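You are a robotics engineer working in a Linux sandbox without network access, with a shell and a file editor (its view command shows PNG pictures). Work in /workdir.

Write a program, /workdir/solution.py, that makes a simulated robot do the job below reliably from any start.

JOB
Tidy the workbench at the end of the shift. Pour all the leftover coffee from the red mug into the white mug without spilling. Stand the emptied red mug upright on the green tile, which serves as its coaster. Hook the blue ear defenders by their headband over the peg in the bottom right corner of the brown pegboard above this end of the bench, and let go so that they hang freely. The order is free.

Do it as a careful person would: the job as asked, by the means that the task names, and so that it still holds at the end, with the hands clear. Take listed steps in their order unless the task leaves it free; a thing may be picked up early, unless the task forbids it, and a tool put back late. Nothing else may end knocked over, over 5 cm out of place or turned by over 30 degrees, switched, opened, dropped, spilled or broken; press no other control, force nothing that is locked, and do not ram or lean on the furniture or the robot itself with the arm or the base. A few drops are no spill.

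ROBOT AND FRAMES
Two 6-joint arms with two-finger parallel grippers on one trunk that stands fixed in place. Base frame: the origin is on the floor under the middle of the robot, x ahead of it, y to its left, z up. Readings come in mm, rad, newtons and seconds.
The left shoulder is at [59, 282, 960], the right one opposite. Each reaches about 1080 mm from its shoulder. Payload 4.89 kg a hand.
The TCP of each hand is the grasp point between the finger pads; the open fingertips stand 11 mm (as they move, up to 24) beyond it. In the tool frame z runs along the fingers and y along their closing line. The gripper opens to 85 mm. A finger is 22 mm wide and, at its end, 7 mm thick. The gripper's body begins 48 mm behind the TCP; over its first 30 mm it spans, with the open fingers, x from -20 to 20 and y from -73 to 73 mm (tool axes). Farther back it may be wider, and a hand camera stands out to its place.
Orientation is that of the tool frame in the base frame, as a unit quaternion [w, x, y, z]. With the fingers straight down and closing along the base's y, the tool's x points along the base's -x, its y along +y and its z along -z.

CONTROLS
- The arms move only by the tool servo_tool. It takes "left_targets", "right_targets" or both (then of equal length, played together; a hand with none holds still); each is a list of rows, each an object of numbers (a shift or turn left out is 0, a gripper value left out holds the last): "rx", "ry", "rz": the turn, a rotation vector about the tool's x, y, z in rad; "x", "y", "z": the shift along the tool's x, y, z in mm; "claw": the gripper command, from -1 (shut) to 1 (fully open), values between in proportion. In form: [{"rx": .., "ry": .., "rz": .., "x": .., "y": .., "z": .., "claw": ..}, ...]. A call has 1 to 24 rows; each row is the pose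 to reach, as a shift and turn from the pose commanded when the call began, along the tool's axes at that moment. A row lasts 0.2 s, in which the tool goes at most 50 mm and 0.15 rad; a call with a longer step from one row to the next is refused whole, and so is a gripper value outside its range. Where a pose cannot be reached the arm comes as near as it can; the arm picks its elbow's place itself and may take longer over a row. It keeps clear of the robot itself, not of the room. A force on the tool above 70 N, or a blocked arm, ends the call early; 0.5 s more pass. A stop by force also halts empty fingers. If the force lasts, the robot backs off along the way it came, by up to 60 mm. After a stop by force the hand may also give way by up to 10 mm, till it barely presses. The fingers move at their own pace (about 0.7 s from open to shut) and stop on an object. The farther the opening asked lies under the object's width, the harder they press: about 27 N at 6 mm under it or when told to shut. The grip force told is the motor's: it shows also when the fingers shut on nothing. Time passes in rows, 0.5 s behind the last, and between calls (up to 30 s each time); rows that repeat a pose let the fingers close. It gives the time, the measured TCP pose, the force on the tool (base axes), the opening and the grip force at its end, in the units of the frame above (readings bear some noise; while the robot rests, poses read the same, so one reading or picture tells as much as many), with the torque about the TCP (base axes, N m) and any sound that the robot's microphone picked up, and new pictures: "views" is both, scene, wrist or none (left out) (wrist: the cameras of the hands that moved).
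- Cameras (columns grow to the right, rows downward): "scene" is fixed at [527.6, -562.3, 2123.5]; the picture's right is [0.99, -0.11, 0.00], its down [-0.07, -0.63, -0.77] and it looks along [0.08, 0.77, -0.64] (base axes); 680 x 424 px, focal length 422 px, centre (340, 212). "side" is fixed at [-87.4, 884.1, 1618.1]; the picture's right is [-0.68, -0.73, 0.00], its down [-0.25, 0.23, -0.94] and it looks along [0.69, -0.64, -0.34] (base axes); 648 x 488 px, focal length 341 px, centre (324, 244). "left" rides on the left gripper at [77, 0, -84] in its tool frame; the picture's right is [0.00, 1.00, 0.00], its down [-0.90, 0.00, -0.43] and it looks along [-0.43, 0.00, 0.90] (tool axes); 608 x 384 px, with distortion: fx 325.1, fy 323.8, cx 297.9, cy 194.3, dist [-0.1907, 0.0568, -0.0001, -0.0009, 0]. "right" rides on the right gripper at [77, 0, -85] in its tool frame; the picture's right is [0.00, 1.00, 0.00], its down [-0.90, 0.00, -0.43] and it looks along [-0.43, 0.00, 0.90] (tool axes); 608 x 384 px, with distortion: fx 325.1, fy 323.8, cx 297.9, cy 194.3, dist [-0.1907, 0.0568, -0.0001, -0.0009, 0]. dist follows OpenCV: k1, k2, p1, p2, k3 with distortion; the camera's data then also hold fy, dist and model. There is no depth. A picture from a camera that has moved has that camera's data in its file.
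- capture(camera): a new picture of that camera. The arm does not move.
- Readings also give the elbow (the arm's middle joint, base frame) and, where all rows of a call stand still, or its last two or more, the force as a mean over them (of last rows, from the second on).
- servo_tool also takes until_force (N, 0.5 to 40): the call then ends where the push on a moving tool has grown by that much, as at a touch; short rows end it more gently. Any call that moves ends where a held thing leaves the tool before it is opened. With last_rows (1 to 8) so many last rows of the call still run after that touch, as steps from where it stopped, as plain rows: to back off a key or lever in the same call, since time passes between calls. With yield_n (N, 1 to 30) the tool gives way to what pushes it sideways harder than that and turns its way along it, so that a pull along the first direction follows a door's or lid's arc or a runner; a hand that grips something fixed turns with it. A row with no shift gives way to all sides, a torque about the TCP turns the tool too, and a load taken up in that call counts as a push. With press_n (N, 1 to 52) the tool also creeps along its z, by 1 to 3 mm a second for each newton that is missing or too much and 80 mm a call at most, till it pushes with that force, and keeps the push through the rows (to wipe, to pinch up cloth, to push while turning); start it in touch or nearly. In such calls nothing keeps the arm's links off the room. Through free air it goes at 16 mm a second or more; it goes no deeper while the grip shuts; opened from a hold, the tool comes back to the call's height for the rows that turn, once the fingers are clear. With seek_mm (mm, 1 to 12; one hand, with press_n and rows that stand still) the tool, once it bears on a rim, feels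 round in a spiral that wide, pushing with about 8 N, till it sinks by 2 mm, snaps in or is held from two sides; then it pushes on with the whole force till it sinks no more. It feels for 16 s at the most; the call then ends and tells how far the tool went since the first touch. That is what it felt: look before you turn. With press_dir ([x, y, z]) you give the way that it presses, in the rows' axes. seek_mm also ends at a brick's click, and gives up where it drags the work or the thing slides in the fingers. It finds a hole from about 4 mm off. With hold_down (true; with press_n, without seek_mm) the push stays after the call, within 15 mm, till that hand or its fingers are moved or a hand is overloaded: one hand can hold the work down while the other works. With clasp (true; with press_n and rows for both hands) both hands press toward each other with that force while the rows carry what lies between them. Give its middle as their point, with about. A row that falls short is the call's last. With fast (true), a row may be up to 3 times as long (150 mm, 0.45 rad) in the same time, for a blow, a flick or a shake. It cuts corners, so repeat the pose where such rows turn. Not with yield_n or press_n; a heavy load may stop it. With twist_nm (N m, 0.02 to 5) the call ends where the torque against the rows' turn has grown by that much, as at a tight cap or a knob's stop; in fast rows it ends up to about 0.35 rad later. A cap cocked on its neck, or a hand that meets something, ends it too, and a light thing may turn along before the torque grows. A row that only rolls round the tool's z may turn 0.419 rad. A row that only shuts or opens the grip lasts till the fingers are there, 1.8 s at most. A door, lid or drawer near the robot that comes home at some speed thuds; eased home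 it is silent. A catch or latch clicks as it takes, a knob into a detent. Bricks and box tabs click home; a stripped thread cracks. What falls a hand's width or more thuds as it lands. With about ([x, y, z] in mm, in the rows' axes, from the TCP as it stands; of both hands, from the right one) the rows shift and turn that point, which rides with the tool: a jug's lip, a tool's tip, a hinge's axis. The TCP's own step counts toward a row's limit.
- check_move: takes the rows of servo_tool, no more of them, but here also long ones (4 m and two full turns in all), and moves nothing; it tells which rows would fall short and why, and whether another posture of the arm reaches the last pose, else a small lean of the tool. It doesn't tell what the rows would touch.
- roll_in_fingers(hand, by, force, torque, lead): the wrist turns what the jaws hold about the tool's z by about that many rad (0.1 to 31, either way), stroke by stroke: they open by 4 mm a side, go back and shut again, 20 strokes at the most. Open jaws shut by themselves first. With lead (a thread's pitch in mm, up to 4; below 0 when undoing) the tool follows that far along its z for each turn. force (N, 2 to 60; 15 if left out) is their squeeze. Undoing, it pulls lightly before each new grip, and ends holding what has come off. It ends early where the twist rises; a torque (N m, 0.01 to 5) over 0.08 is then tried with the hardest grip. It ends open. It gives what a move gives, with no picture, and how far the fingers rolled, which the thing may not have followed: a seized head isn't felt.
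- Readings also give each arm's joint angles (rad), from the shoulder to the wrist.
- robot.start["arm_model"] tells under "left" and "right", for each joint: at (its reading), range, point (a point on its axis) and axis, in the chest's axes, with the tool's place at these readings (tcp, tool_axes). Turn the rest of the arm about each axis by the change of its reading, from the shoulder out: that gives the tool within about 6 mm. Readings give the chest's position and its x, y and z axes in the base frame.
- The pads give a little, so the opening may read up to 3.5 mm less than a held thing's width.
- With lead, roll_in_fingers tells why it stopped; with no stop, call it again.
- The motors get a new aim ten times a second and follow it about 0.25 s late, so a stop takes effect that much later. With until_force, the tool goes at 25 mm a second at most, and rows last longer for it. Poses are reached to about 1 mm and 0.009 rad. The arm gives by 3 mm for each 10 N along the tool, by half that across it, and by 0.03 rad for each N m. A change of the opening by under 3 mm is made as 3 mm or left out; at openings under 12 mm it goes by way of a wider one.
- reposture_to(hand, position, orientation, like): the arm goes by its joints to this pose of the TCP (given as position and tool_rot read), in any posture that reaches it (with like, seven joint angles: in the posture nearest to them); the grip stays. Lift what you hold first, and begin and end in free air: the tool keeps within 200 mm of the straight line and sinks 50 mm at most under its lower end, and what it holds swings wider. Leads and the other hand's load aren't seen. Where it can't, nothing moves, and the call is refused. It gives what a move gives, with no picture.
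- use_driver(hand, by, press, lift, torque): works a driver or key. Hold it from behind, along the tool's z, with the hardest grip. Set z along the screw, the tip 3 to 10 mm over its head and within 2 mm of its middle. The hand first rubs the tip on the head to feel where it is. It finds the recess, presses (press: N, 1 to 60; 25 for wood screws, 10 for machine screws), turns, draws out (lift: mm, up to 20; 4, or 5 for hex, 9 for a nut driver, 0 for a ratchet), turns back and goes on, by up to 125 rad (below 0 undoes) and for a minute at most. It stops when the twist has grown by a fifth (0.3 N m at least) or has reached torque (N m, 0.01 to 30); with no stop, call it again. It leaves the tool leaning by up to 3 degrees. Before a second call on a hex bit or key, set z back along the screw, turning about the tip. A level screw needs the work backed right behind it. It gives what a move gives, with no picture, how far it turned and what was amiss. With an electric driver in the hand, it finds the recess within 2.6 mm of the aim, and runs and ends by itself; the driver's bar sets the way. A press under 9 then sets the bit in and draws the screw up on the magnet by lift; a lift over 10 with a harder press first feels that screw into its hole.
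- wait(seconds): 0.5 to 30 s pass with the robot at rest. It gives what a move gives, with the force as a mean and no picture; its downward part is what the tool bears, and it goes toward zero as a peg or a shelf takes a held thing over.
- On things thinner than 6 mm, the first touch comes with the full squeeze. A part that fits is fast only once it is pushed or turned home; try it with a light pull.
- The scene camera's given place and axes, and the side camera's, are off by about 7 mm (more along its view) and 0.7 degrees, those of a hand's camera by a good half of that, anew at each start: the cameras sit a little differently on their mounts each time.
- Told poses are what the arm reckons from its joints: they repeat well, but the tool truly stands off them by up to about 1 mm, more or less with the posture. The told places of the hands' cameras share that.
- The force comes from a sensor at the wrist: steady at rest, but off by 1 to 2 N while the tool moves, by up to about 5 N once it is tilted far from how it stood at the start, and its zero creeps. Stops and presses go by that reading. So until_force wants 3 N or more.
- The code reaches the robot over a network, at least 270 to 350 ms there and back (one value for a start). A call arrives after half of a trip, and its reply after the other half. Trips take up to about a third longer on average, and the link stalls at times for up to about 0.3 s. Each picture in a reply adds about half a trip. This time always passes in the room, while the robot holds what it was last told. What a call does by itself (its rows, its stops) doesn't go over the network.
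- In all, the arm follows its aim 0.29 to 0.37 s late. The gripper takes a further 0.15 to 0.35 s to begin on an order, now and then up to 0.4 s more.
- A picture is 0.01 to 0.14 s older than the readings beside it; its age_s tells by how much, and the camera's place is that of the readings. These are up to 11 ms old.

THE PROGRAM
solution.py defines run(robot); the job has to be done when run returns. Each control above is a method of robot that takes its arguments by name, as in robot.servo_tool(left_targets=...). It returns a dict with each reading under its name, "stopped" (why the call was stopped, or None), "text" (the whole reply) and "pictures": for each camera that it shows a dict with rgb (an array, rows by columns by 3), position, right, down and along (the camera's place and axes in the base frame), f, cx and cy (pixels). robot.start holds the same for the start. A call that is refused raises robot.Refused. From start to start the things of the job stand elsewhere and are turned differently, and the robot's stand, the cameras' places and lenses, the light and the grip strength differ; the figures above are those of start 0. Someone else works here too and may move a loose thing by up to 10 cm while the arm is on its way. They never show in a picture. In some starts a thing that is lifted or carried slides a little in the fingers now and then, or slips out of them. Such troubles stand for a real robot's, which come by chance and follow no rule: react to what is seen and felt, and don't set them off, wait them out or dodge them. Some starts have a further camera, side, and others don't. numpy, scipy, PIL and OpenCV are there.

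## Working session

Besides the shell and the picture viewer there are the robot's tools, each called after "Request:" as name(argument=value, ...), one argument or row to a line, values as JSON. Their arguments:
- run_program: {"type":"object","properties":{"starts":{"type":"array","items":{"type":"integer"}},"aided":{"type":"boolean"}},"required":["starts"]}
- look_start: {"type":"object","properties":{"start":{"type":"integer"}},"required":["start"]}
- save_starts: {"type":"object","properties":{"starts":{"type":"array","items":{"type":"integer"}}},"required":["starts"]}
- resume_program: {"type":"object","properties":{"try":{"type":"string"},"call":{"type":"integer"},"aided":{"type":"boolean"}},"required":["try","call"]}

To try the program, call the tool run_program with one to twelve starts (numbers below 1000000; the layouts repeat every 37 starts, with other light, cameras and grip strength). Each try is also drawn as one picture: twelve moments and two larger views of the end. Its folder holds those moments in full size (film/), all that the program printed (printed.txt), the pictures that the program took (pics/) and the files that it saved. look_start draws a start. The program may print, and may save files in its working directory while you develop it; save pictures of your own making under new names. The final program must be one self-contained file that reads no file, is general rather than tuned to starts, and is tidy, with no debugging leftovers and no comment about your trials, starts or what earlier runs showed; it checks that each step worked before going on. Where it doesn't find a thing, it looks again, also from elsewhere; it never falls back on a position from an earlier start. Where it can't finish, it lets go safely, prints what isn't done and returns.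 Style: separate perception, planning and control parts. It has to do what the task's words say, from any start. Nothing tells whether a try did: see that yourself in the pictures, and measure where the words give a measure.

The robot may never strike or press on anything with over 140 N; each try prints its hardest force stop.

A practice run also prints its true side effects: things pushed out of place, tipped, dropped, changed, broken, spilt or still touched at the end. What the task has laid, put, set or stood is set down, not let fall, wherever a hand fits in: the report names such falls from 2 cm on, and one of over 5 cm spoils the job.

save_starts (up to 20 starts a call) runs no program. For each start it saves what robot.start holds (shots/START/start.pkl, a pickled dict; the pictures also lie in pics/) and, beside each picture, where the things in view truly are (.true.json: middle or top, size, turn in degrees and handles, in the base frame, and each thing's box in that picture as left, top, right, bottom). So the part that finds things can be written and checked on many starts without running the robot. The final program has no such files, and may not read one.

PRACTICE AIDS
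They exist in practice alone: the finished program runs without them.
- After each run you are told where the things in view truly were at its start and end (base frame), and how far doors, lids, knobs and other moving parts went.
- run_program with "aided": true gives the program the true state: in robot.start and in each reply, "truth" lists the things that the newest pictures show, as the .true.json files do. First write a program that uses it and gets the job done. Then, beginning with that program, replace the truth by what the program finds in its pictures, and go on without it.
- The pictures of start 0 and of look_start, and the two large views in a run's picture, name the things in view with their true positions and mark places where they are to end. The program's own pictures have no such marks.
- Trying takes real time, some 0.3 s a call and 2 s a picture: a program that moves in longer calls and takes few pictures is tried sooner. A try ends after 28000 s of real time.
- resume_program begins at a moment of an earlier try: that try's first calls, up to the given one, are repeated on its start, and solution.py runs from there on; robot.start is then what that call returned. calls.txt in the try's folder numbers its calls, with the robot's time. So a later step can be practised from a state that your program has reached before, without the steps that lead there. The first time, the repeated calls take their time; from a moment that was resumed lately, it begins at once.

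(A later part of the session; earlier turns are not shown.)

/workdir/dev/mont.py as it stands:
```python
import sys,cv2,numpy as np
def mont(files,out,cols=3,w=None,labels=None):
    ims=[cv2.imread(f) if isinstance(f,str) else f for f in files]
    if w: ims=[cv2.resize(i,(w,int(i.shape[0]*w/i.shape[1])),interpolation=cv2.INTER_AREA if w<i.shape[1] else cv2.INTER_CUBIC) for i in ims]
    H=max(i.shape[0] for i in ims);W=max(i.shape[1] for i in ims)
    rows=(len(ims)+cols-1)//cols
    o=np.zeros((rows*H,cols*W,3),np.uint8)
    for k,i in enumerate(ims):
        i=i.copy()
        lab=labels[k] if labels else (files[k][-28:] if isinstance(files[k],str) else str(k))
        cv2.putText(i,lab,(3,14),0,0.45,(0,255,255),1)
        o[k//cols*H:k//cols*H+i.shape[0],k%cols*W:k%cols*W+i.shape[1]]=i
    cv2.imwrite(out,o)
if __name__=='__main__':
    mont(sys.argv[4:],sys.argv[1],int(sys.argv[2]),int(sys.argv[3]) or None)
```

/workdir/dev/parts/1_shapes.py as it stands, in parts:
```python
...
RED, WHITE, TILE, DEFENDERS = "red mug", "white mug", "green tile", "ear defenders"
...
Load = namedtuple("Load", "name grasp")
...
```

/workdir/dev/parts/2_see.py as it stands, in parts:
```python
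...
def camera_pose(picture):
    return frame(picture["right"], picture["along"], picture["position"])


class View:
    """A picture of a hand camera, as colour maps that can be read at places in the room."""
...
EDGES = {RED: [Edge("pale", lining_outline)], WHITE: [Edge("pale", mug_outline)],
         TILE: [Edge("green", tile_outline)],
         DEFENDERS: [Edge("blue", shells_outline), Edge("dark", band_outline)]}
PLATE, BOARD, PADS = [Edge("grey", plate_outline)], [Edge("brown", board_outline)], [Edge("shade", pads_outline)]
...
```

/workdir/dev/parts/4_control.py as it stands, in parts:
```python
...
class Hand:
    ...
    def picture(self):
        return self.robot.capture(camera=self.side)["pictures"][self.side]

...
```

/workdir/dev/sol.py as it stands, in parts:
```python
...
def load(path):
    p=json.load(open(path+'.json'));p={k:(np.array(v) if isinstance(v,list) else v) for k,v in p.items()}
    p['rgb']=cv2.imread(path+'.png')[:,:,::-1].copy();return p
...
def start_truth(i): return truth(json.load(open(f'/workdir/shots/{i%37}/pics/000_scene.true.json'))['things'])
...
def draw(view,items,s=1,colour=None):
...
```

Request:
run_program(
  starts=[0],
  aided=true,
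)

```text
start 0: the program ran to its end; ended at 511 s after 212 calls; force stops 0; side effects: none; picture: runs/009_start0/film.png
truly, at the start (base frame, mm): mug middle [601.0, 136.0, 907.0], turned -105.0 degrees; mug middle [758.0, 300.0, 907.0], turned 0.0 degrees; subway tile middle [881.0, 111.0, 864.0], turned 106.0 degrees; ear defenders middle [412.0, 444.0, 901.0], turned 164.0 degrees; bottom right south pegboard hook top [995.0, 382.0, 1602.0], turned -90.0 degrees; dust mask middle [691.0, -413.0, 1228.0], turned -94.0 degrees; safety goggles middle [884.0, -447.0, 1233.0], turned -84.0 degrees; dust mask middle [737.0, -189.0, 862.0], turned -80.0 degrees
truly, at the end (base frame, mm): mug middle [894.0, 99.0, 915.0], turned -38.0 degrees; mug middle [758.0, 300.0, 907.0], turned 0.0 degrees; subway tile middle [881.0, 111.0, 864.0], turned 106.0 degrees; ear defenders middle [982.0, 387.0, 1518.0], turned -90.0 degrees; bottom right south pegboard hook top [995.0, 382.0, 1602.0], turned -90.0 degrees; dust mask middle [691.0, -413.0, 1228.0], turned -94.0 degrees
truly, parts that move: edge iron switch slides from 0 (shut) to 12 (open) mm: 0 at the start, 0 to 0 on the way, 0 at the end
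ry [ 614.2  156.4 1073.5] at [ 614.2  156.4 1073.5] z [-0.5, -0.29, -0.81] plan 0.3s
[440s #183] find_held red mug 0.95 d [-17.3  -0.5 -15.1] rot [ -0.  -18.4  -0. ] ERR [-3.9 -1.6  1.4] yaw -6 tilt 22 0.0s
[446s #185]    {'until_force': 4} [612.2, 155.7, 927.6] F [-0.4, -0.9, -0.6] w 76.8 stopped in row 6 (left hand): the force on the tool changed by as much as was asked; the commanded pose now li
[448s #186]    {} [612.2, 155.7, 927.8] F [-0.3, -0.8, 2.6] w 85.1 None
[452s #188]    {} [659.6, 183.0, 1005.6] F [-0.6, -1.2, 1.8] w 85.1 None
[452s #188] go left look_down [ 650.3  152.3 1114.6] at [ 650.3  152.3 1114.6] z [-0.33, 0.0, -0.94] plan 0.1s
[456s #190] find red mug [608.6 154.2 860. ] yaw -99 0.96 ERR [-2.3 -0.1  0.5] yaw -0 tilt 0 0.2s
[458s #191]    {} [650.8, 152.0, 1114.5] F [-0.3, -0.3, 0.8] w 85.1 None
[458s #191] go left pick_mug [ 659.8  182.5 1000.4] at [-2.7  3.4 62.5] z [0.53, -0.68, -0.5] plan 0.6s
[462s #193] find red mug [610.7 153.7 860. ] yaw -99 0.68 ERR [-0.2 -0.5  0.5] yaw -0 tilt 0 0.2s
[464s #195] find red mug [610.9 153.7 860. ] yaw -99 0.67 ERR [ 0.  -0.5  0.5] yaw -0 tilt 0 0.2s
[469s #196]    {'until_force': 5} [614.9, 155.6, 922.7] F [-0.4, -1.3, 2.5] w 85.1 None
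[471s #197]    {} [614.8, 155.9, 922.7] F [-0.8, -0.6, 2.6] w 76.8 None
[476s #199] find_held red mug 0.76 d [-1.6 -0.   4. ] rot [-0.1  2.5 -0.1] ERR [-1.6 -1.9  2.1] yaw 0 tilt 0 0.0s
[476s #199] go left peek [ 881.3  284.7 1052.5] at [ 881.3  284.7 1052.5] z [-0.0, -0.53, -0.85] plan 0.2s
[485s #202] find_held red mug 0.93 d [-1.1  0.1  4.4] rot [0.  2.1 0.1] ERR [ 0.6 -2.1  2.3] yaw 1 tilt 24 0.0s
[485s #202] find green tile [880.6 110.4 860. ] yaw 105 0.93 ERR [-0.4 -0.6  0. ] yaw -1 tilt 0 0.1s
[485s #202] go left stand [ 880.6  115.3 1055.8] 321.9899541816194 plan 0.3s
[493s #205] find_held red mug 0.91 d [-3.  -0.   0.1] rot [ 0.  -0.9  0.1] ERR [ 1.  -0.8  2.7] yaw 1 tilt 1 0.0s
[498s #207]    {'until_force': 4} [880.2, 114.9, 942.6] F [0.5, -0.1, -0.1] w 77.1 stopped in row 7 (left hand): the force on the tool changed by as much as was asked; the commanded pose now li
[500s #208]    {} [880.3, 114.9, 942.7] F [0.6, -0.2, 2.7] w 85.1 None
[503s #210] find red mug [879.8 109.6 868. ] yaw 0 0.84 ERR [ 4.3 10.6  0.5] yaw 38 tilt 0 0.0s
[505s #211]    {} [880.0, 169.1, 1020.5] F [0.4, -0.2, 2.4] w 85.1 None
[505s #211] go left park [ 330.  400. 1330.] at [ 330.  400. 1330.] z [0.0, 0.0, -1.0] plan 0.2s
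Not done: hanging up the ear defenders.
[511s #212] end
```

```bash
cd /workdir; cut -c1-200 runs/009_start0/printed.txt | head -150
```

```text
[0s #2] go left look_ahead [ 469.5  320.  1432.8] at [ 469.5  320.  1432.8] z [0.9, 0.0, -0.43] plan 0.1s
[5s #4] go right look_ahead [ 469.5 -320.  1432.8] at [ 469.5 -320.  1432.8] z [0.9, 0.0, -0.43] plan 0.1s
[9s #6] find_board [1039.5  304.  1302.2] yaw 4 0.3s
[9s #6] go right park [ 330. -400. 1330.] at [ 330. -400. 1330.] z [0.0, 0.0, -1.0] plan 0.1s
[14s #7] go left look_at_board [ 773.   291.1 1529.4] at [ 773.   291.1 1529.4] z [0.83, 0.36, 0.43] plan 0.2s
[23s #10] go left look_at_board [ 759.5  478.  1595. ] at [ 759.5  478.  1595. ] z [0.87, -0.24, -0.43] plan 0.1s
[33s #13] camera_correction [ 1.1 -4.7 -7.2] [0.  0.  0.5] 0.1s
[33s #13] find_peg [1009.3  374.3 1602.1] yaw 4 0.2s
[33s #13] go left look_down [ 661.5  550.1 1254.6] at [ 661.5  550.1 1254.6] z [-0.06, -0.33, -0.94] plan 0.1s
[40s #15] find ear defenders [422.2 485.7 901. ] yaw 164 0.89 ERR [-2.4 -3.8 -0.1] yaw 0 tilt 0 handle@[ -1.2 134.4  -1.8] 0.3s
[40s #15] find green tile None  0.0s
[40s #15] find red mug None  0.2s
[40s #15] find white mug [739.8 298.7 860. ] yaw 0 0.95 ERR [ 0.3 -1.3  0.5] yaw 0 tilt 0 0.3s
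[40s #15] go left look_down [ 683.2  250.9 1254.6] at [ 683.2  250.9 1254.6] z [-0.06, -0.33, -0.94] plan 0.1s
[44s #17] find green tile [881.3 109.1 860. ] yaw 106 0.88 ERR [ 0.3 -1.9 -0. ] yaw -0 tilt 0 0.1s
[44s #17] find red mug [606.7 151.3 860. ] yaw -105 0.79 ERR [ 0.9 -2.6  0.5] yaw 0 tilt 0 0.3s
[47s #18]    {} [683.0, 250.9, 1253.9] F [-0.2, 0.0, 0.1] w 85.1 None
[47s #18] go left look_down [ 463.6  500.8 1114.6] at [ 463.6  500.8 1114.6] z [-0.31, -0.11, -0.94] plan 0.2s
[51s #20] find ear defenders [423.3 489.5 901. ] yaw 166 0.82 ERR [-0.3 -0.3 -0.1] yaw 2 tilt 0 handle@[  2.1 138.2  -1.2] 0.3s
[53s #21]    {} [464.1, 500.3, 1113.3] F [-0.1, -0.7, 0.6] w 61.1 None
[53s #21] go left pick_defenders [ 392.3  512.1 1012.2] at [35.5  0.  18. ] z [0.0, 0.34, -0.94] plan 1.1s
[60s #23] find ear defenders [424.8 489.6 901. ] yaw 166 0.87 ERR [ 1.5 -0.2 -0.1] yaw 2 tilt 0 handle@[  4.3 138.7  -1.1] 0.3s
[63s #25] find ear defenders [424.6 489.7 901. ] yaw 166 0.89 ERR [ 1.3 -0.2 -0.1] yaw 2 tilt 0 handle@[  3.9 138.7  -1.1] 0.3s
[67s #26]    {'until_force': 5} [389.6, 495.3, 918.5] F [-0.1, 0.4, 0.0] w 61.1 None
[70s #27]    {} [389.8, 495.2, 918.8] F [-0.7, 0.1, 0.0] w 51.5 None
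[74s #29] find_held ear defenders 0.83 d [0.6 2.8 2.4] rot [-0.   2.4 -0. ] ERR [0.7 0.3 0.3] yaw 0 tilt 2 handle@[  2.4 139.8  -0.6] 0.1s
[74s #30] find_held ear defenders 0.83 d [-0.   0.   0.1] rot [-0. -0. -0.] ERR [0.8 0.3 0.3] yaw 0 tilt 2 handle@[  2.5 139.7  -0.7] 0.1s
[74s #30] go left hang [ 851.5  324.9 1515.9] (17, 0) plan 0.4s
[92s #34] find_held ear defenders 0.79 d [ 0.2 -0.4  6.1] rot [0.3 1.3 0.3] ERR [-1.1  0.   0.3] yaw 0 tilt 82 handle@[  0.2 139.6  -0.6] 0.1s
[95s #36] find_held ear defenders 0.69 d [ 1.  -0.1 -0.5] rot [ 0.  -0.1  0. ] ERR [-1.5  0.1 -0.9] yaw -0 tilt 83 handle@[ -0.1 140.2  -0.6] 0.1s
[102s #38]    {'until_force': 6} [957.0, 332.7, 1516.9] F [-2.4, 3.5, 2.1] w 50.9 None
[102s #39] find_held ear defenders 0.70 d [-0.6 -0.   0.7] rot [-0.  -4.1 -0.2] ERR [-0.1 -0.3 -1.1] yaw -0 tilt 88 handle@[  0.  140.4  -0.1] 0.1s
Trying again: the headband did not come to bear on the peg.
[108s #42] find_held ear defenders 0.74 d [-0.  -0.  -0.1] rot [-0.   0.   0.1] ERR [-0.3 -0.4 -1.2] yaw -0 tilt 87 handle@[ -0.1 139.9   0.1] 0.1s
[108s #42] go left hang [ 845.7  324.9 1517.4] (17, 0) plan 0.3s
[111s #44] find_held ear defenders 0.76 d [-1.4  0.1  0.2] rot [-0.1  2.6  0.1] ERR [1.4 0.2 0.1] yaw 0 tilt 84 handle@[ -0.5 138.5   5.3] 0.1s
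[115s #46] find_held ear defenders 0.73 d [ 1.4  0.  -0.4] rot [-0.1 -2.6 -0. ] ERR [-1.1 -0.4 -0.2] yaw 0 tilt 86 handle@[  0.  139.8  -0.6] 0.1s
[121s #48]    {'until_force': 6} [957.1, 332.7, 1517.1] F [-3.0, 2.9, 1.4] w 51.2 None
[121s #49] find_held ear defenders 0.75 d [-1.3  0.1  0.8] rot [-0.  -5.1 -0.2] ERR [-1.  -0.5 -0.3] yaw 0 tilt 88 handle@[ -0.3 139.5  -0.8] 0.1s
Trying again: the headband did not come to bear on the peg.
[128s #52] find_held ear defenders 0.82 d [-0.9 -0.1 -0. ] rot [0.1 0.5 0.2] ERR [-0.5  0.1  0.6] yaw -0 tilt 88 handle@[  0.1 138.9   0.4] 0.1s
[128s #52] go left hang [ 845.5  324.8 1517.2] (17, 0) plan 0.3s
[130s #54] find_held ear defenders 0.83 d [ 0.3 -0.  -0.1] rot [-0.  -0.1 -0. ] ERR [-0.2  0.4  0.2] yaw 0 tilt 84 handle@[  0.  138.7  -0.1] 0.1s
[134s #56] find_held ear defenders 0.80 d [-0.2  0.2 -0.4] rot [-0.3  0.1 -0. ] ERR [-0.6  0.2  1.2] yaw 0 tilt 83 handle@[ -0.1 138.8  -0. ] 0.1s
[141s #58]    {'until_force': 6} [956.7, 333.5, 1517.2] F [-2.0, 3.2, 1.8] w 51.2 None
[141s #59] find_held ear defenders 0.80 d [-0.9  0.   0.8] rot [ 0.1 -5.  -0.1] ERR [-0.5  0.2  0.9] yaw 0 tilt 88 handle@[  0.4 138.5  -1.4] 0.1s
Trying again: the headband did not come to bear on the peg.
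[147s #61] go left carry [ 387.   494.8 1075.8] at [ 387.   494.8 1075.8] z [-0.0, -0.0, -1.0] plan 0.4s
[166s #66] find_held ear defenders 0.87 d [ 2.9 -0.6  1.7] rot [0.6 4.  0.2] ERR [-0.3  0.8  0.2] yaw -0 tilt 2 handle@[ -0.3 139.9   1.6] 0.1s
[171s #68]    {'until_force': 4} [386.7, 493.5, 931.3] F [0.3, 0.0, -1.7] w 50.9 stopped in row 7 (left hand): the force on the tool changed by as much as was asked; the commanded pose now li
[173s #69]    {} [387.5, 493.3, 931.2] F [0.1, -0.4, 0.6] w 61.4 None
[178s #71]    {} [388.0, 501.0, 1026.2] F [-0.2, 0.2, -0.1] w 85.1 None
[178s #71] go left look_down [ 402.6  451.5 1114.6] at [ 402.6  451.5 1114.6] z [0.17, 0.29, -0.94] plan 0.2s
[181s #73] find ear defenders [425.3 488.1 901. ] yaw 167 0.85 ERR [ 1.8  0.1 -0.1] yaw 1 tilt 0 handle@[  2.7 139.3  -1. ] 0.3s
[183s #74]    {} [402.4, 451.9, 1113.6] F [-0.1, 0.4, 0.0] w 61.1 None
[183s #74] go left pick_defenders [ 393.9  510.  1012.2] at [35.5  0.  18. ] z [0.0, 0.34, -0.94] plan 1.2s
[187s #76] find ear defenders [424.5 488.1 901. ] yaw 166 0.82 ERR [ 0.3  0.2 -0.1] yaw 0 tilt 0 handle@[  0.1 139.1  -1.1] 0.3s
[190s #78] find ear defenders [424.5 487.8 901. ] yaw 167 0.90 ERR [ 1.2 -0.3 -0.1] yaw 1 tilt 0 handle@[  2.8 138.8  -1.1] 0.3s
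[195s #79]    {'until_force': 5} [388.3, 492.4, 918.2] F [0.1, -0.1, 0.3] w 61.1 None
[197s #80]    {} [388.3, 492.4, 918.1] F [-0.4, 0.1, 0.6] w 51.2 None
[202s #82] find_held ear defenders 0.67 d [ 2.8 -1.6  4.7] rot [ 0.6  5.7 -0.4] ERR [-0.8  0.8  0.7] yaw 1 tilt 6 handle@[  1.  140.3  -0.1] 0.1s
[202s #83] find_held ear defenders 0.71 d [-1.4  2.8  1.8] rot [  0.3 -14.5   0.1] ERR [ 1.5 -1.2 12.1] yaw 0 tilt 6 handle@[  2.5 134.  -33.9] 0.1s
[202s #83] go left hang [ 850.4  324.8 1521. ] (17, 0) plan 0.4s
[219s #87] find_held ear defenders 0.82 d [-0.   0.3 -0.2] rot [ 0.  14.2  0.3] ERR [1.4 0.5 1. ] yaw -0 tilt 69 handle@[  1.2 137.7  -0.3] 0.1s
[223s #89] find_held ear defenders 0.68 d [ 2.3 -0.5 -1.8] rot [-0.1 -0.   0.2] ERR [-0.5 -0.6 -0.8] yaw 0 tilt 83 handle@[  0.5 141.   -0.6] 0.1s
[230s #91]    {'until_force': 6} [960.8, 333.2, 1518.8] F [-1.7, 3.3, 2.3] w 50.9 None
[230s #92] find_held ear defenders 0.68 d [-0.  -0.1  0.3] rot [-0.4 -4.6 -0. ] ERR [-0.6 -1.1 -2.1] yaw -0 tilt 88 handle@[ -0.5 140.6  -0.4] 0.1s
Trying again: the headband did not come to bear on the peg.
[236s #95] find_held ear defenders 0.75 d [-2.5  0.2  1.5] rot [-0.1 -0.1  0.2] ERR [ 0.  -0.7  1.4] yaw -0 tilt 88 handle@[ -0.5 138.    0.1] 0.1s
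[236s #95] go left hang [ 848.7  325.  1517.4] (17, 0) plan 0.3s
[239s #97] find_held ear defenders 0.79 d [ 1.  -0.1 -0.7] rot [-0.   0.1  0.1] ERR [ 0.2 -0.5  0.1] yaw -0 tilt 83 handle@[ -0.8 139.6   0.5] 0.1s
[243s #99] find_held ear defenders 0.69 d [ 1.4  0.  -1. ] rot [-0.1 -0.  -0.1] ERR [-0.5 -0.6 -0.8] yaw 0 tilt 83 handle@[ -0.5 141.   -0.6] 0.1s
[249s #101]    {'until_force': 6} [960.8, 333.8, 1520.5] F [-2.0, 3.6, 2.7] w 51.2 None
[249s #102] find_held ear defenders 0.70 d [-0.4  0.2  0.7] rot [-0.3 -4.8 -0.3] ERR [-1.  -0.6 -0.6] yaw -0 tilt 88 handle@[  0.6 140.   -2.1] 0.1s
Trying again: the headband did not come to bear on the peg.
[255s #105] find_held ear defenders 0.73 d [-0.4 -0.1 -0.2] rot [-0.   0.7  0.3] ERR [-0.6 -0.4 -0.2] yaw 1 tilt 88 handle@[ -0.9 140.   -0.8] 0.1s
[255s #105] go left hang [ 850.   325.3 1520.5] (17, 0) plan 0.3s
[258s #107] find_held ear defenders 0.82 d [-1.4  0.1  0.1] rot [-0.1  0.4 -0. ] ERR [-1.  -0.6  1.1] yaw -0 tilt 83 handle@[ -0.  139.1   0.1] 0.1s
[262s #109] find_held ear defenders 0.73 d [ 0.4 -0.  -0.3] rot [ 0.   2.6 -0.1] ERR [1.2 0.2 0.2] yaw 0 tilt 83 handle@[ -0.3 139.4   6.2] 0.1s
[269s #111]    {'until_force': 6} [960.8, 333.2, 1518.9] F [-1.4, 3.0, 2.2] w 50.9 None
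[269s #112] find_held ear defenders 0.77 d [10.8  0.   0.7] rot [ 0.  -4.6  0.4] ERR [-0.2 -0.4  0.8] yaw 0 tilt 89 handle@[  0.1 138.3   0.5] 0.1s
Trying again: the headband did not come to bear on the peg.
[275s #114] go left carry [ 384.2  479.2 1072.9] at [ 384.2  479.2 1072.9] z [-0.02, -0.1, -0.99] plan 0.3s
[277s #115]    {} [833.4, 361.5, 1492.1] F [0.3, 2.6, 3.7] w 0.0 stopped in row 7 (left hand): the held thing left the tool; the commanded pose is now the measured one
Trying again: the left arm was stopped in row 7 (left hand): the held thing left the tool; the commanded pose is now the measured one.
[280s #116]    {} [833.1, 361.5, 1492.5] F [0.1, 3.2, 4.0] w 84.8 None
[280s #116] go left look_down [ 432.1  444.4 1114.6] at [ 432.1  444.4 1114.6] z [-0.06, 0.33, -0.94] plan 0.2s
[285s #118] find ear defenders None  0.0s
[285s #118] go left look_down [ 620.1  478.4 1254.6] at [ 620.1  478.4 1254.6] z [0.26, 0.21, -0.94] plan 0.2s
[290s #120] find ear defenders None  0.0s
[290s #120] go left look_down [ 634.1  192.4 1254.6] at [ 634.1  192.4 1254.6] z [0.31, 0.11, -0.94] plan 0.2s
[294s #122] find ear defenders None  0.0s
[294s #122] go left look_down [ 493.1  308.1 1254.6] at [ 493.1  308.1 1254.6] z [0.17, 0.29, -0.94] plan 0.2s
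[298s #124] find ear defenders None  0.0s
[298s #124] go left look_down [ 772.9  352.9 1254.6] at [ 772.9  352.9 1254.6] z [0.31, 0.11, -0.94] plan 0.1s
[302s #126] find ear defenders None  0.0s
Giving up on this step: not to be seen on the bench: ear defenders.
[303s #127]    {} [773.1, 353.0, 1253.0] F [-0.4, 0.6, 0.8] w 84.8 None
[303s #127] go left look_down [ 717.7  260.5 1114.6] at [ 717.7  260.5 1114.6] z [0.17, 0.29, -0.94] plan 0.1s
[306s #129] find white mug [740.1 301.4 860. ] yaw 0 0.93 ERR [0.6 1.4 0.5] yaw 0 tilt 0 0.2s
[306s #129] go left look_down [ 584.6  113.1 1114.6] at [ 584.6  113.1 1114.6] z [0.17, 0.29, -0.94] plan 0.1s
[310s #131] find red mug [605.7 152.8 860. ] yaw -105 0.99 ERR [-0.  -1.   0.5] yaw 0 tilt 0 0.2s
[312s #132]    {} [585.5, 112.9, 1115.0] F [0.3, 0.3, 1.0] w 84.8 None
[312s #132] go left pick_mug [ 656.4  182.1 1000.4] at [-3.1  3.1 62.5] z [0.61, -0.61, -0.5] plan 5.0s
[326s #135] find red mug [605.9 152.7 860. ] yaw -105 0.71 ERR [ 0.1 -1.2  0.5] yaw 0 tilt 0 0.2s
[328s #137] find red mug [606.2 152.3 860. ] yaw -105 0.68 ERR [ 0.4 -1.6  0.5] yaw 0 tilt 0 0.2s
[333s #138]    {'until_force': 5} [609.1, 154.0, 922.8] F [-0.2, -1.2, 3.0] w 84.8 None
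[335s #139]    {} [609.0, 154.3, 922.9] F [-1.0, -1.0, 2.5] w 78.1 None
[340s #141] find_held red mug 0.81 d [ 8.8  0.3 10.4] rot [ 0.  10.5  0. ] ERR [-4.5 -2.9  4.5] yaw 0 tilt 0 0.0s
[340s #141] go left peek [ 776.4  436.5 1052.5] at [ 776.4  436.5 1052.5] z [-0.14, -0.51, -0.85] plan 0.3s
[347s #143] find_held red mug 0.95 d [-6.1  0.2 -9. ] rot [-0.1 -8.2 -0.1] ERR [ 0.5 -2.4  1.8] yaw -0 tilt 28 0.0s
[347s #143] find white mug [739.3 297.  860. ] yaw 0 0.95 ERR [-0.2 -3.   0.5] yaw 0 tilt 0 0.2s
[347s #143] go left pour [ 752.9  347.8 1033.5] (np.int64(255), np.float64(-45.13300468248076)) plan 0.4s
[356s #146] find_held red mug 0.90 d [-0.1 -0.1  3.8] rot [0.1 0.6 0.2] ERR [-2.  -3.6  0. ] yaw -5 tilt 47 0.0s
[356s #146] find white mug [740.  298.2 860. ] yaw 0 0.93 ERR [ 0.5 -1.8  0.5] yaw 0 tilt 0 0.2s
[362s #148] find_held red mug 0.93 d [-0.4 -0.2 -0.6] rot [ 0.1 -0.4  0.1] ERR [-1.5 -3.3 -1.7] yaw -5 tilt 62 0.0s
[368s #150] find_held red mug 0.81 d [17.6  0.2 19.4] rot [ 0.  20.5  0. ] ERR [-4.4 -9.7 -8.9] yaw -19 tilt 77 0.0s
[380s #153] find_held red mug 0.71 d [-6.6 -0.1 -6.4] rot [ 0.  -6.5  0. ] ERR [-2.  -3.3 -8.2] yaw -8 tilt 111 0.0s
[389s #156] find_held red mug 0.68 d [17.9 -0.1 14.9] rot [ 0.  15.7  0. ] ERR [ -1.5  -1.9 -18.9] yaw -21 tilt 119 0.0s
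[392s #158] coffee_shows False 0.0s
Trying again: the left arm fell short of its aim.
[394s #159] go left peek [ 703.7  163.1 1052.5] at [ 703.7  163.1 1052.5] z [0.14, 0.51, -0.85] plan 0.3s
[397s #161] find_held red mug 0.65 d [-8.2  0.3 -5.1] rot [ 0.  -6.3  0. ] ERR [ -1.5  -0.8 -14.4] yaw -15 tilt 119 0.0s
[397s #161] find white mug None  0.2s
[397s #161] go left peek [ 650.   158.3 1052.5] at [ 650.   158.3 1052.5] z [0.0, 0.53, -0.85] plan 0.3s
[400s #163] find_held red mug 0.70 d [-2.   0.1 -4.1] rot [ 0.  -2.2  0. ] ERR [ -2.1  -2.6 -12.5] yaw -13 tilt 119 0.0s
[400s #163] find white mug None  0.2s
[400s #163] go left peek [ 703.7  253.1 1052.5] at [ 703.7  253.1 1052.5] z [0.14, 0.51, -0.85] plan 0.3s
[403s #165] find_held red mug 0.71 d [-13.8  -0.4 -10.5] rot [  0.  -13.8   0. ] ERR [-0.8  0.4 -5.5] yaw -0 tilt 119 0.0s
[403s #165] find white mug None  0.2s
[403s #165] go left peek [ 670.    87.  1052.5] at [ 670.    87.  1052.5] z [0.26, 0.46, -0.85] plan 1.2s
[406s #167] find_held red mug 0.66 d [20.5 -0.1 17.8] rot [ 0.  19.4  0. ] ERR [ -1.2  -1.2 -17.3] yaw -18 tilt 119 0.0s
[406s #167] find white mug None  0.2s
[406s #167] go left peek [ 760.   177.  1052.5] at [ 760.   177.  1052.5] z [0.26, 0.46, -0.85] plan 1.2s
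[410s #169] find_held red mug 0.71 d [-19.8   0.1 -16.9] rot [ -0.  -18.6  -0. ] ERR [-0.9  0.4 -6. ] yaw -1 tilt 119 0.0s
[410s #169] find white mug None  0.2s
Trying again: the white mug could not be made out.
[410s #169] go left peek [ 703.7  163.1 1052.5] at [ 703.7  163.1 1052.5] z [0.14, 0.51, -0.85] plan 0.3s
[413s #171] find_held red mug 0.67 d [22.1 -0.2 18.2] rot [ 0.  20.4  0. ] ERR [ -1.3  -1.6 -18.4] yaw -20 tilt 119 0.0s
[413s #171] find white mug None  0.2s
[413s #171] go left peek [ 650.   158.3 1052.5] at [ 650.   158.3 1052.5] z [0.0, 0.53, -0.85] plan 0.3s
[416s #173] find_held red mug 0.67 d [ 1.6 -0.   0.9] rot [0.  1.2 0. ] ERR [ -1.4  -1.8 -19.3] yaw -21 tilt 119 0.0s
[416s #173] find white mug None  0.2s
[416s #173] go left peek [ 703.7  253.1 1052.5] at [ 703.7  253.1 1052.5] z [0.14, 0.51, -0.85] plan 0.3s
[418s #175] find_held red mug 0.67 d [ 1.6 -0.   0.7] rot [0.  1.3 0. ] ERR [ -1.5  -2.3 -20. ] yaw -23 tilt 119 0.0s
[418s #175] find white mug None  0.2s
[418s #175] go left peek [ 670.    87.  1052.5] at [ 670.    87.  1052.5] z [0.26, 0.46, -0.85] plan 1.2s
[422s #177] find_held red mug 0.68 d [-9.   0.4 -5.3] rot [ 0.  -6.7  0. ] ERR [ -1.5  -1.  -15.1] yaw -16 tilt 119 0.0s
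[422s #177] find white mug None  0.2s
[422s #177] go left peek [ 760.   177.  1052.5] at [ 760.   177.  1052.5] z [0.26, 0.46, -0.85] plan 1.1s
```

View /workdir/runs/009_start0/film.png

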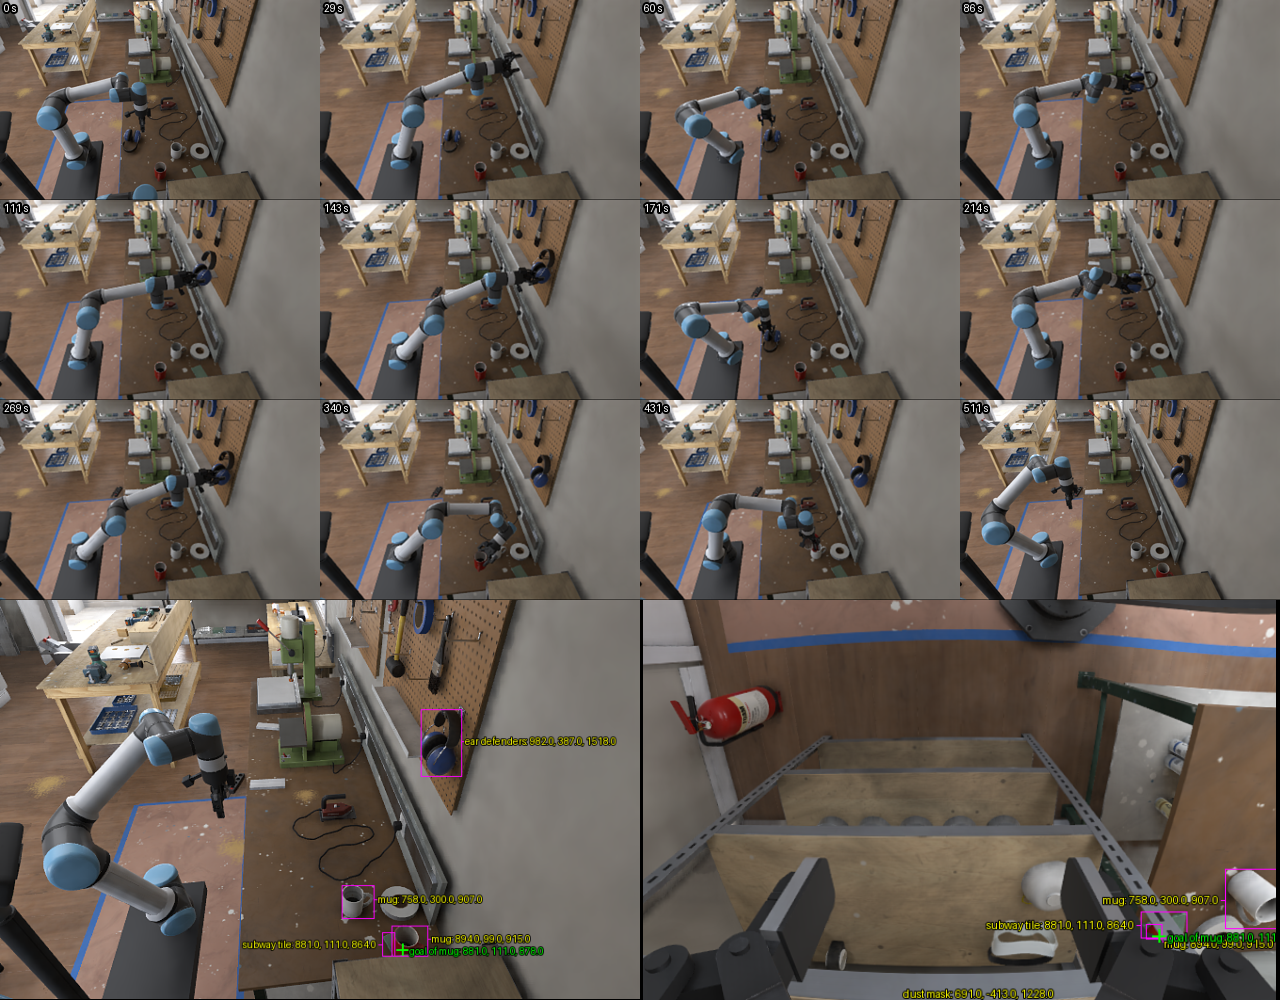

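```bash
cd /workdir/dev; cat >> sol.py <<'EOF'
def unpack(x):
    if isinstance(x,dict) and x.get('view'):
        v=View(x['picture'],inv(camera_pose(x['picture']))@x['pose']);h=np.unpackbits(x['hidden']).reshape(x['picture']['rgb'].shape[:2])>0
        for m in v.maps.values():m[h]=np.nan
        return v
    if isinstance(x,tuple) and x and isinstance(x[0],str) and x[0]=='load':return Load(x[1],x[2])
    if isinstance(x,list):return [unpack(y) for y in x]
    return x
def log(run,f=None):
    d=glob.glob(f'/workdir/runs/{run:03d}_*')[0] if isinstance(run,int) else run
    return [e for e in pickle.load(open(d+'/log.pkl','rb')) if f is None or e['f']==f]
def args(e): return [unpack(x) for x in e['args']]
EOF
cat > t1.py <<'EOF'
from sol import *
ims=[];lab=[]
for e in log(9,'find_held'):
    if e['n'] in (141,143,146,148,150,153,156,199,205):
        v,tool,l=args(e);ims.append(draw(v,[(EDGES[RED],e['result'])]));lab.append(str(e['n']))
mont(ims,'/tmp/a.png',3,labels=lab)
e=log(9,'find_peg')[0];vs,board=args(e);th,peg,room=start_truth(0)
mont([draw(v,[(PLATE,e['result']),(PLATE,peg),(BOARD,board)],1.5) for v in vs]+[draw(v,[(BOARD,board)],1.5) for v in args(log(9,'find_board')[0])[0]],'/tmp/b.png',2)
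EOF
OMP_NUM_THREADS=1 python3 t1.py
```

```text
(no output)
```

View /tmp/a.png

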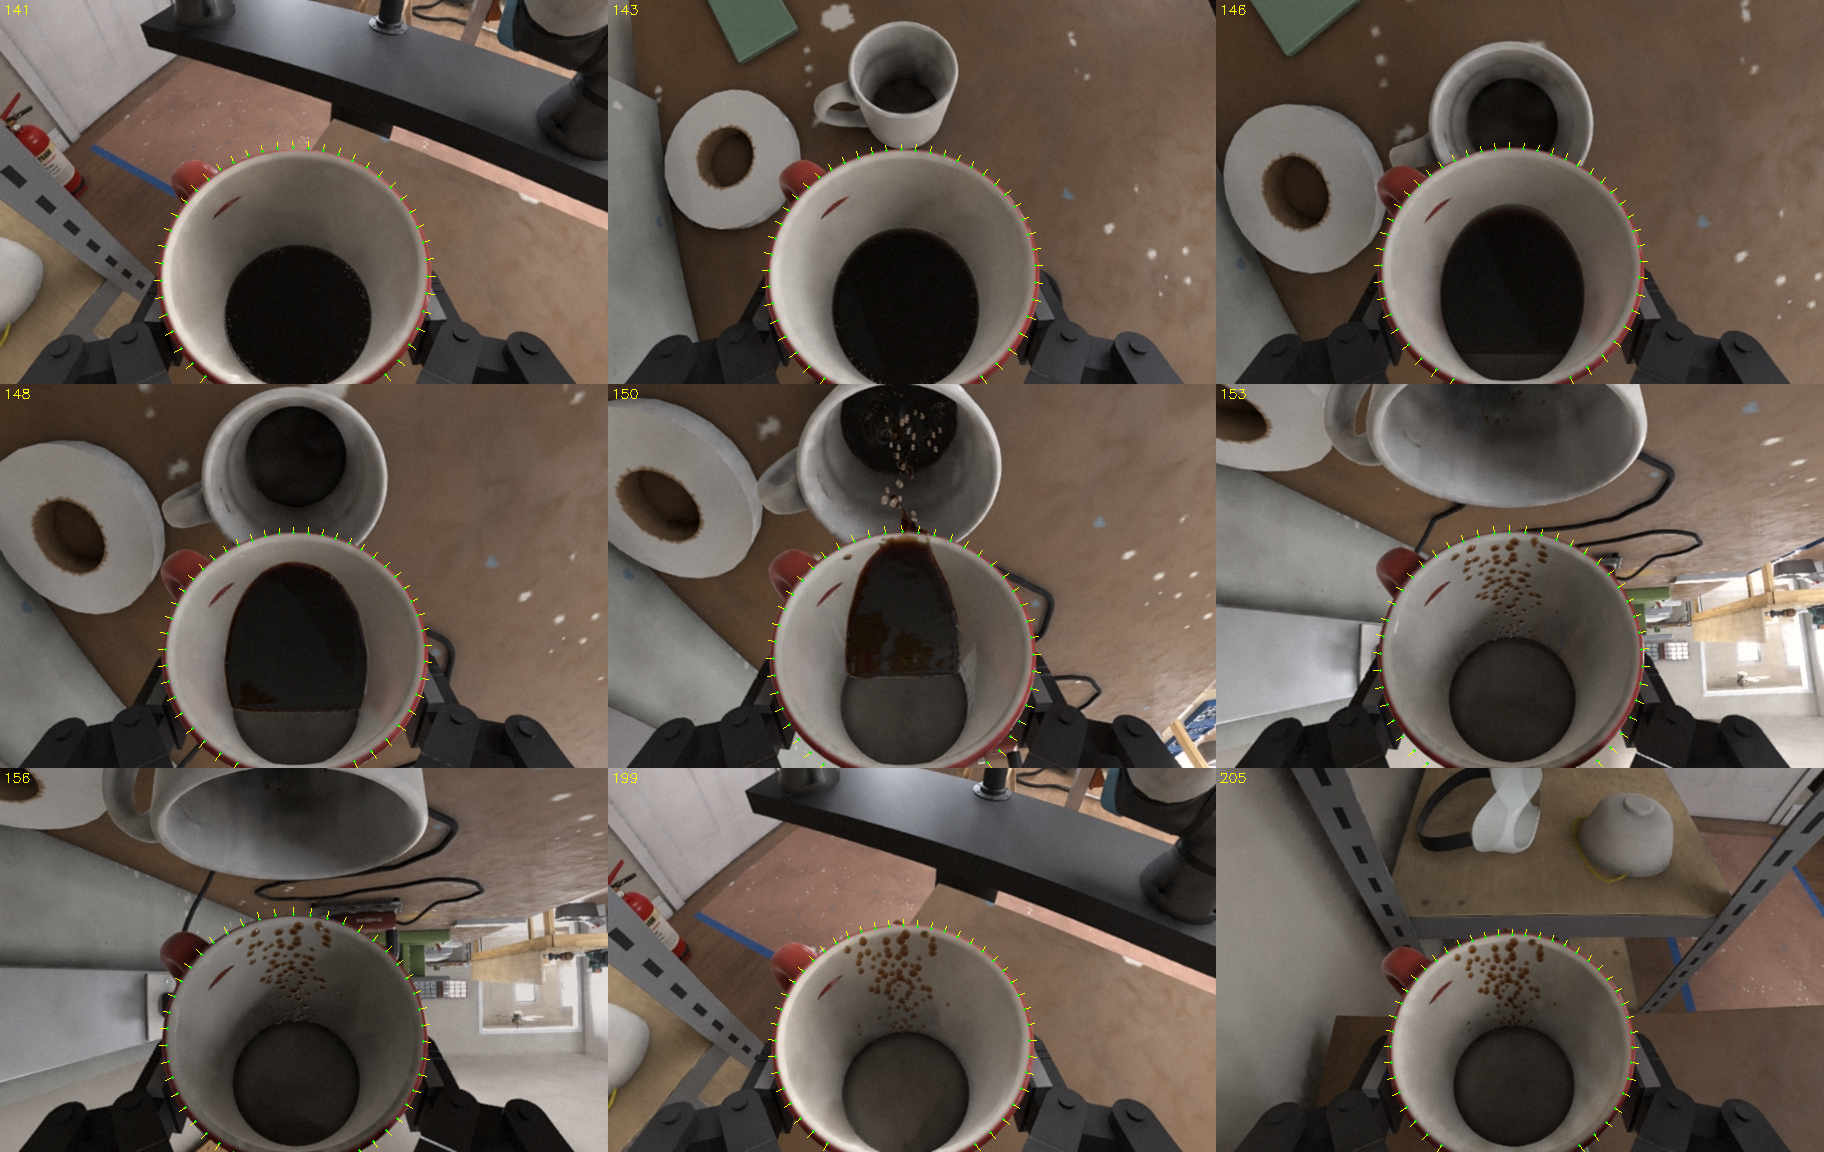

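View /tmp/b.png

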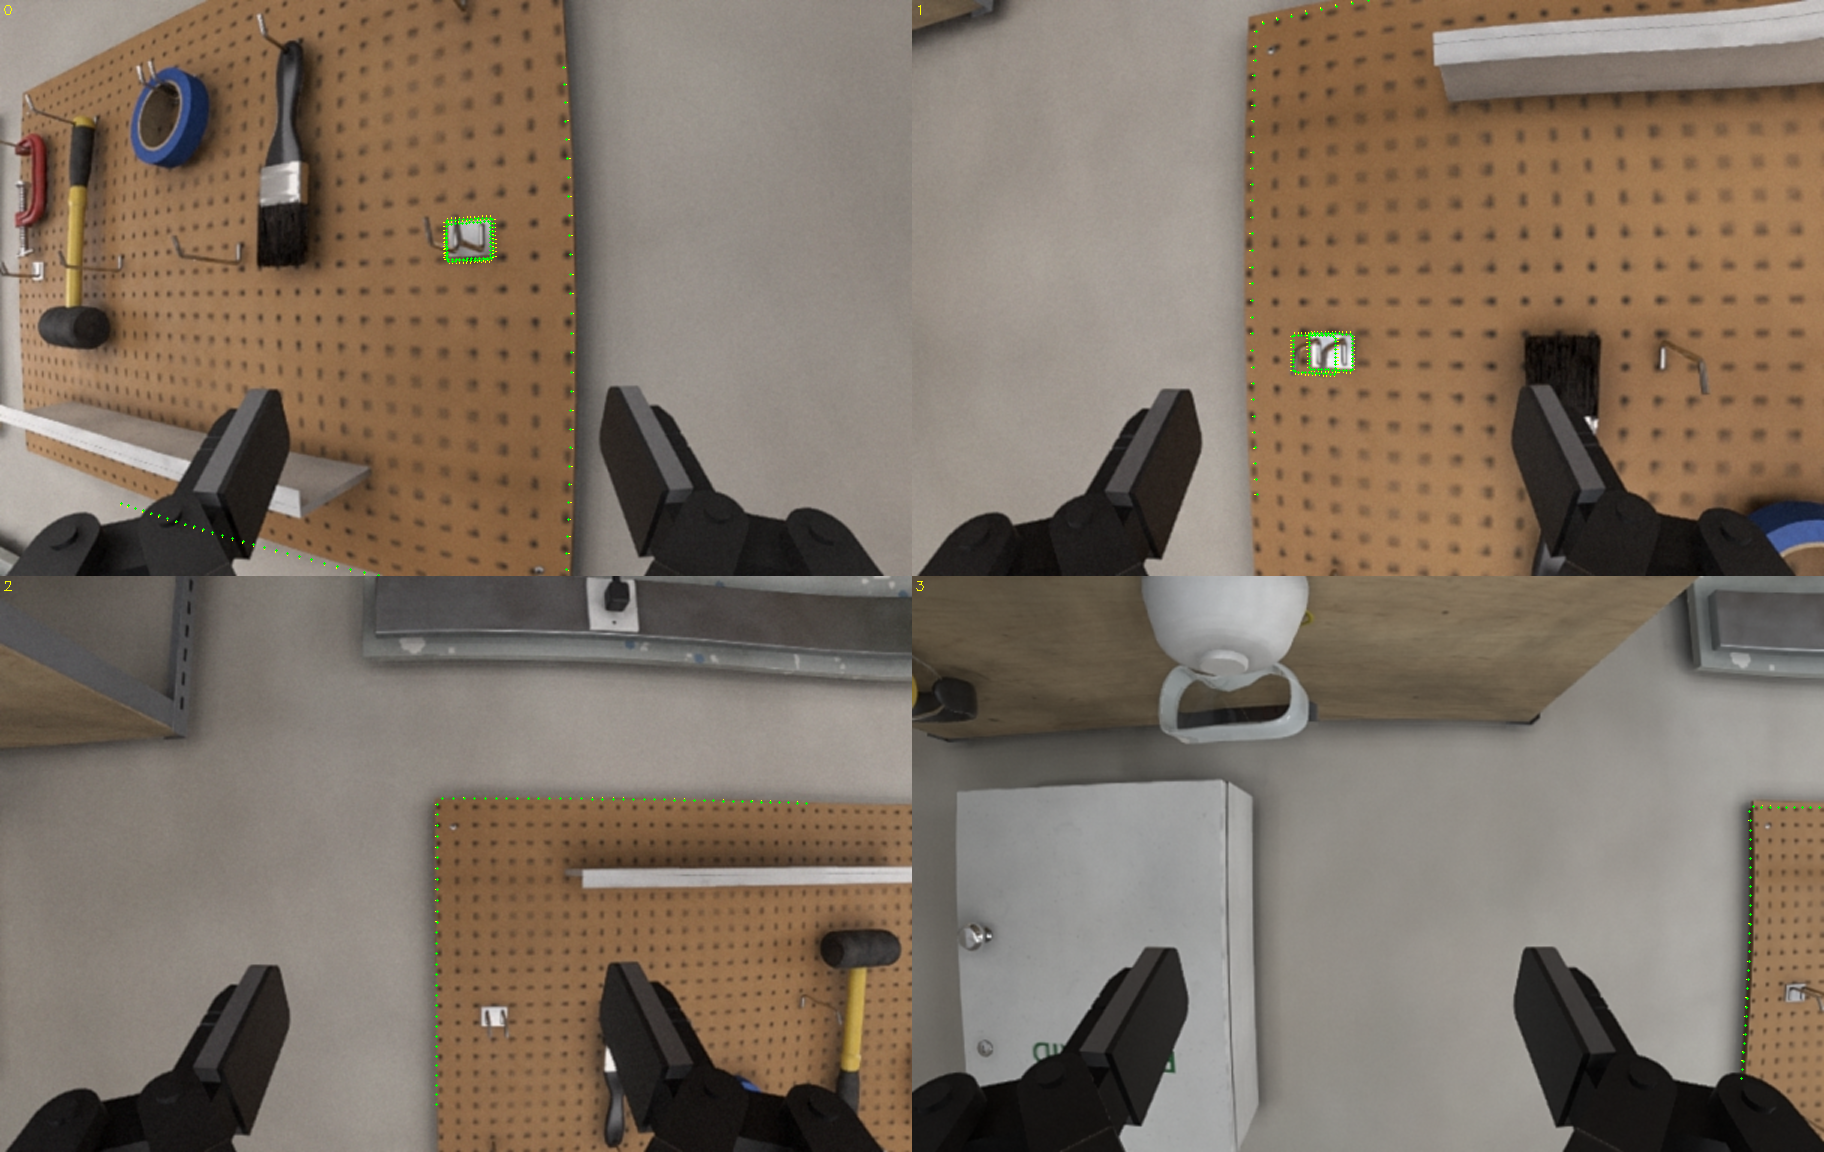

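```bash
cd /workdir/dev; cat > t1.py <<'EOF'
from sol import *
ims=[];lab=[]
for e in log(9,'find_held'):
    if e['n'] in (141,150,156):
        v,tool,l=args(e)
        rgb=v.picture['rgb'];L=np.log(cv2.GaussianBlur(rgb.astype(np.float32),(0,0),0.7)+10)
        for im in (np.clip((rgb[:,:,::-1]/255.)**0.6*300,0,255).astype(np.uint8),cv2.cvtColor(np.clip((L[...,0]-L[...,1])*255/0.8,0,255).astype(np.uint8),cv2.COLOR_GRAY2BGR),cv2.cvtColor(np.clip((L.min(-1)-2.5)*85,0,255).astype(np.uint8),cv2.COLOR_GRAY2BGR)):
            ims.append(cv2.resize(im[130:,140:460],None,fx=2,fy=2,interpolation=cv2.INTER_CUBIC))
mont(ims,'/tmp/a.png',3)
EOF
OMP_NUM_THREADS=1 python3 t1.py
```

```text
(no output)
```

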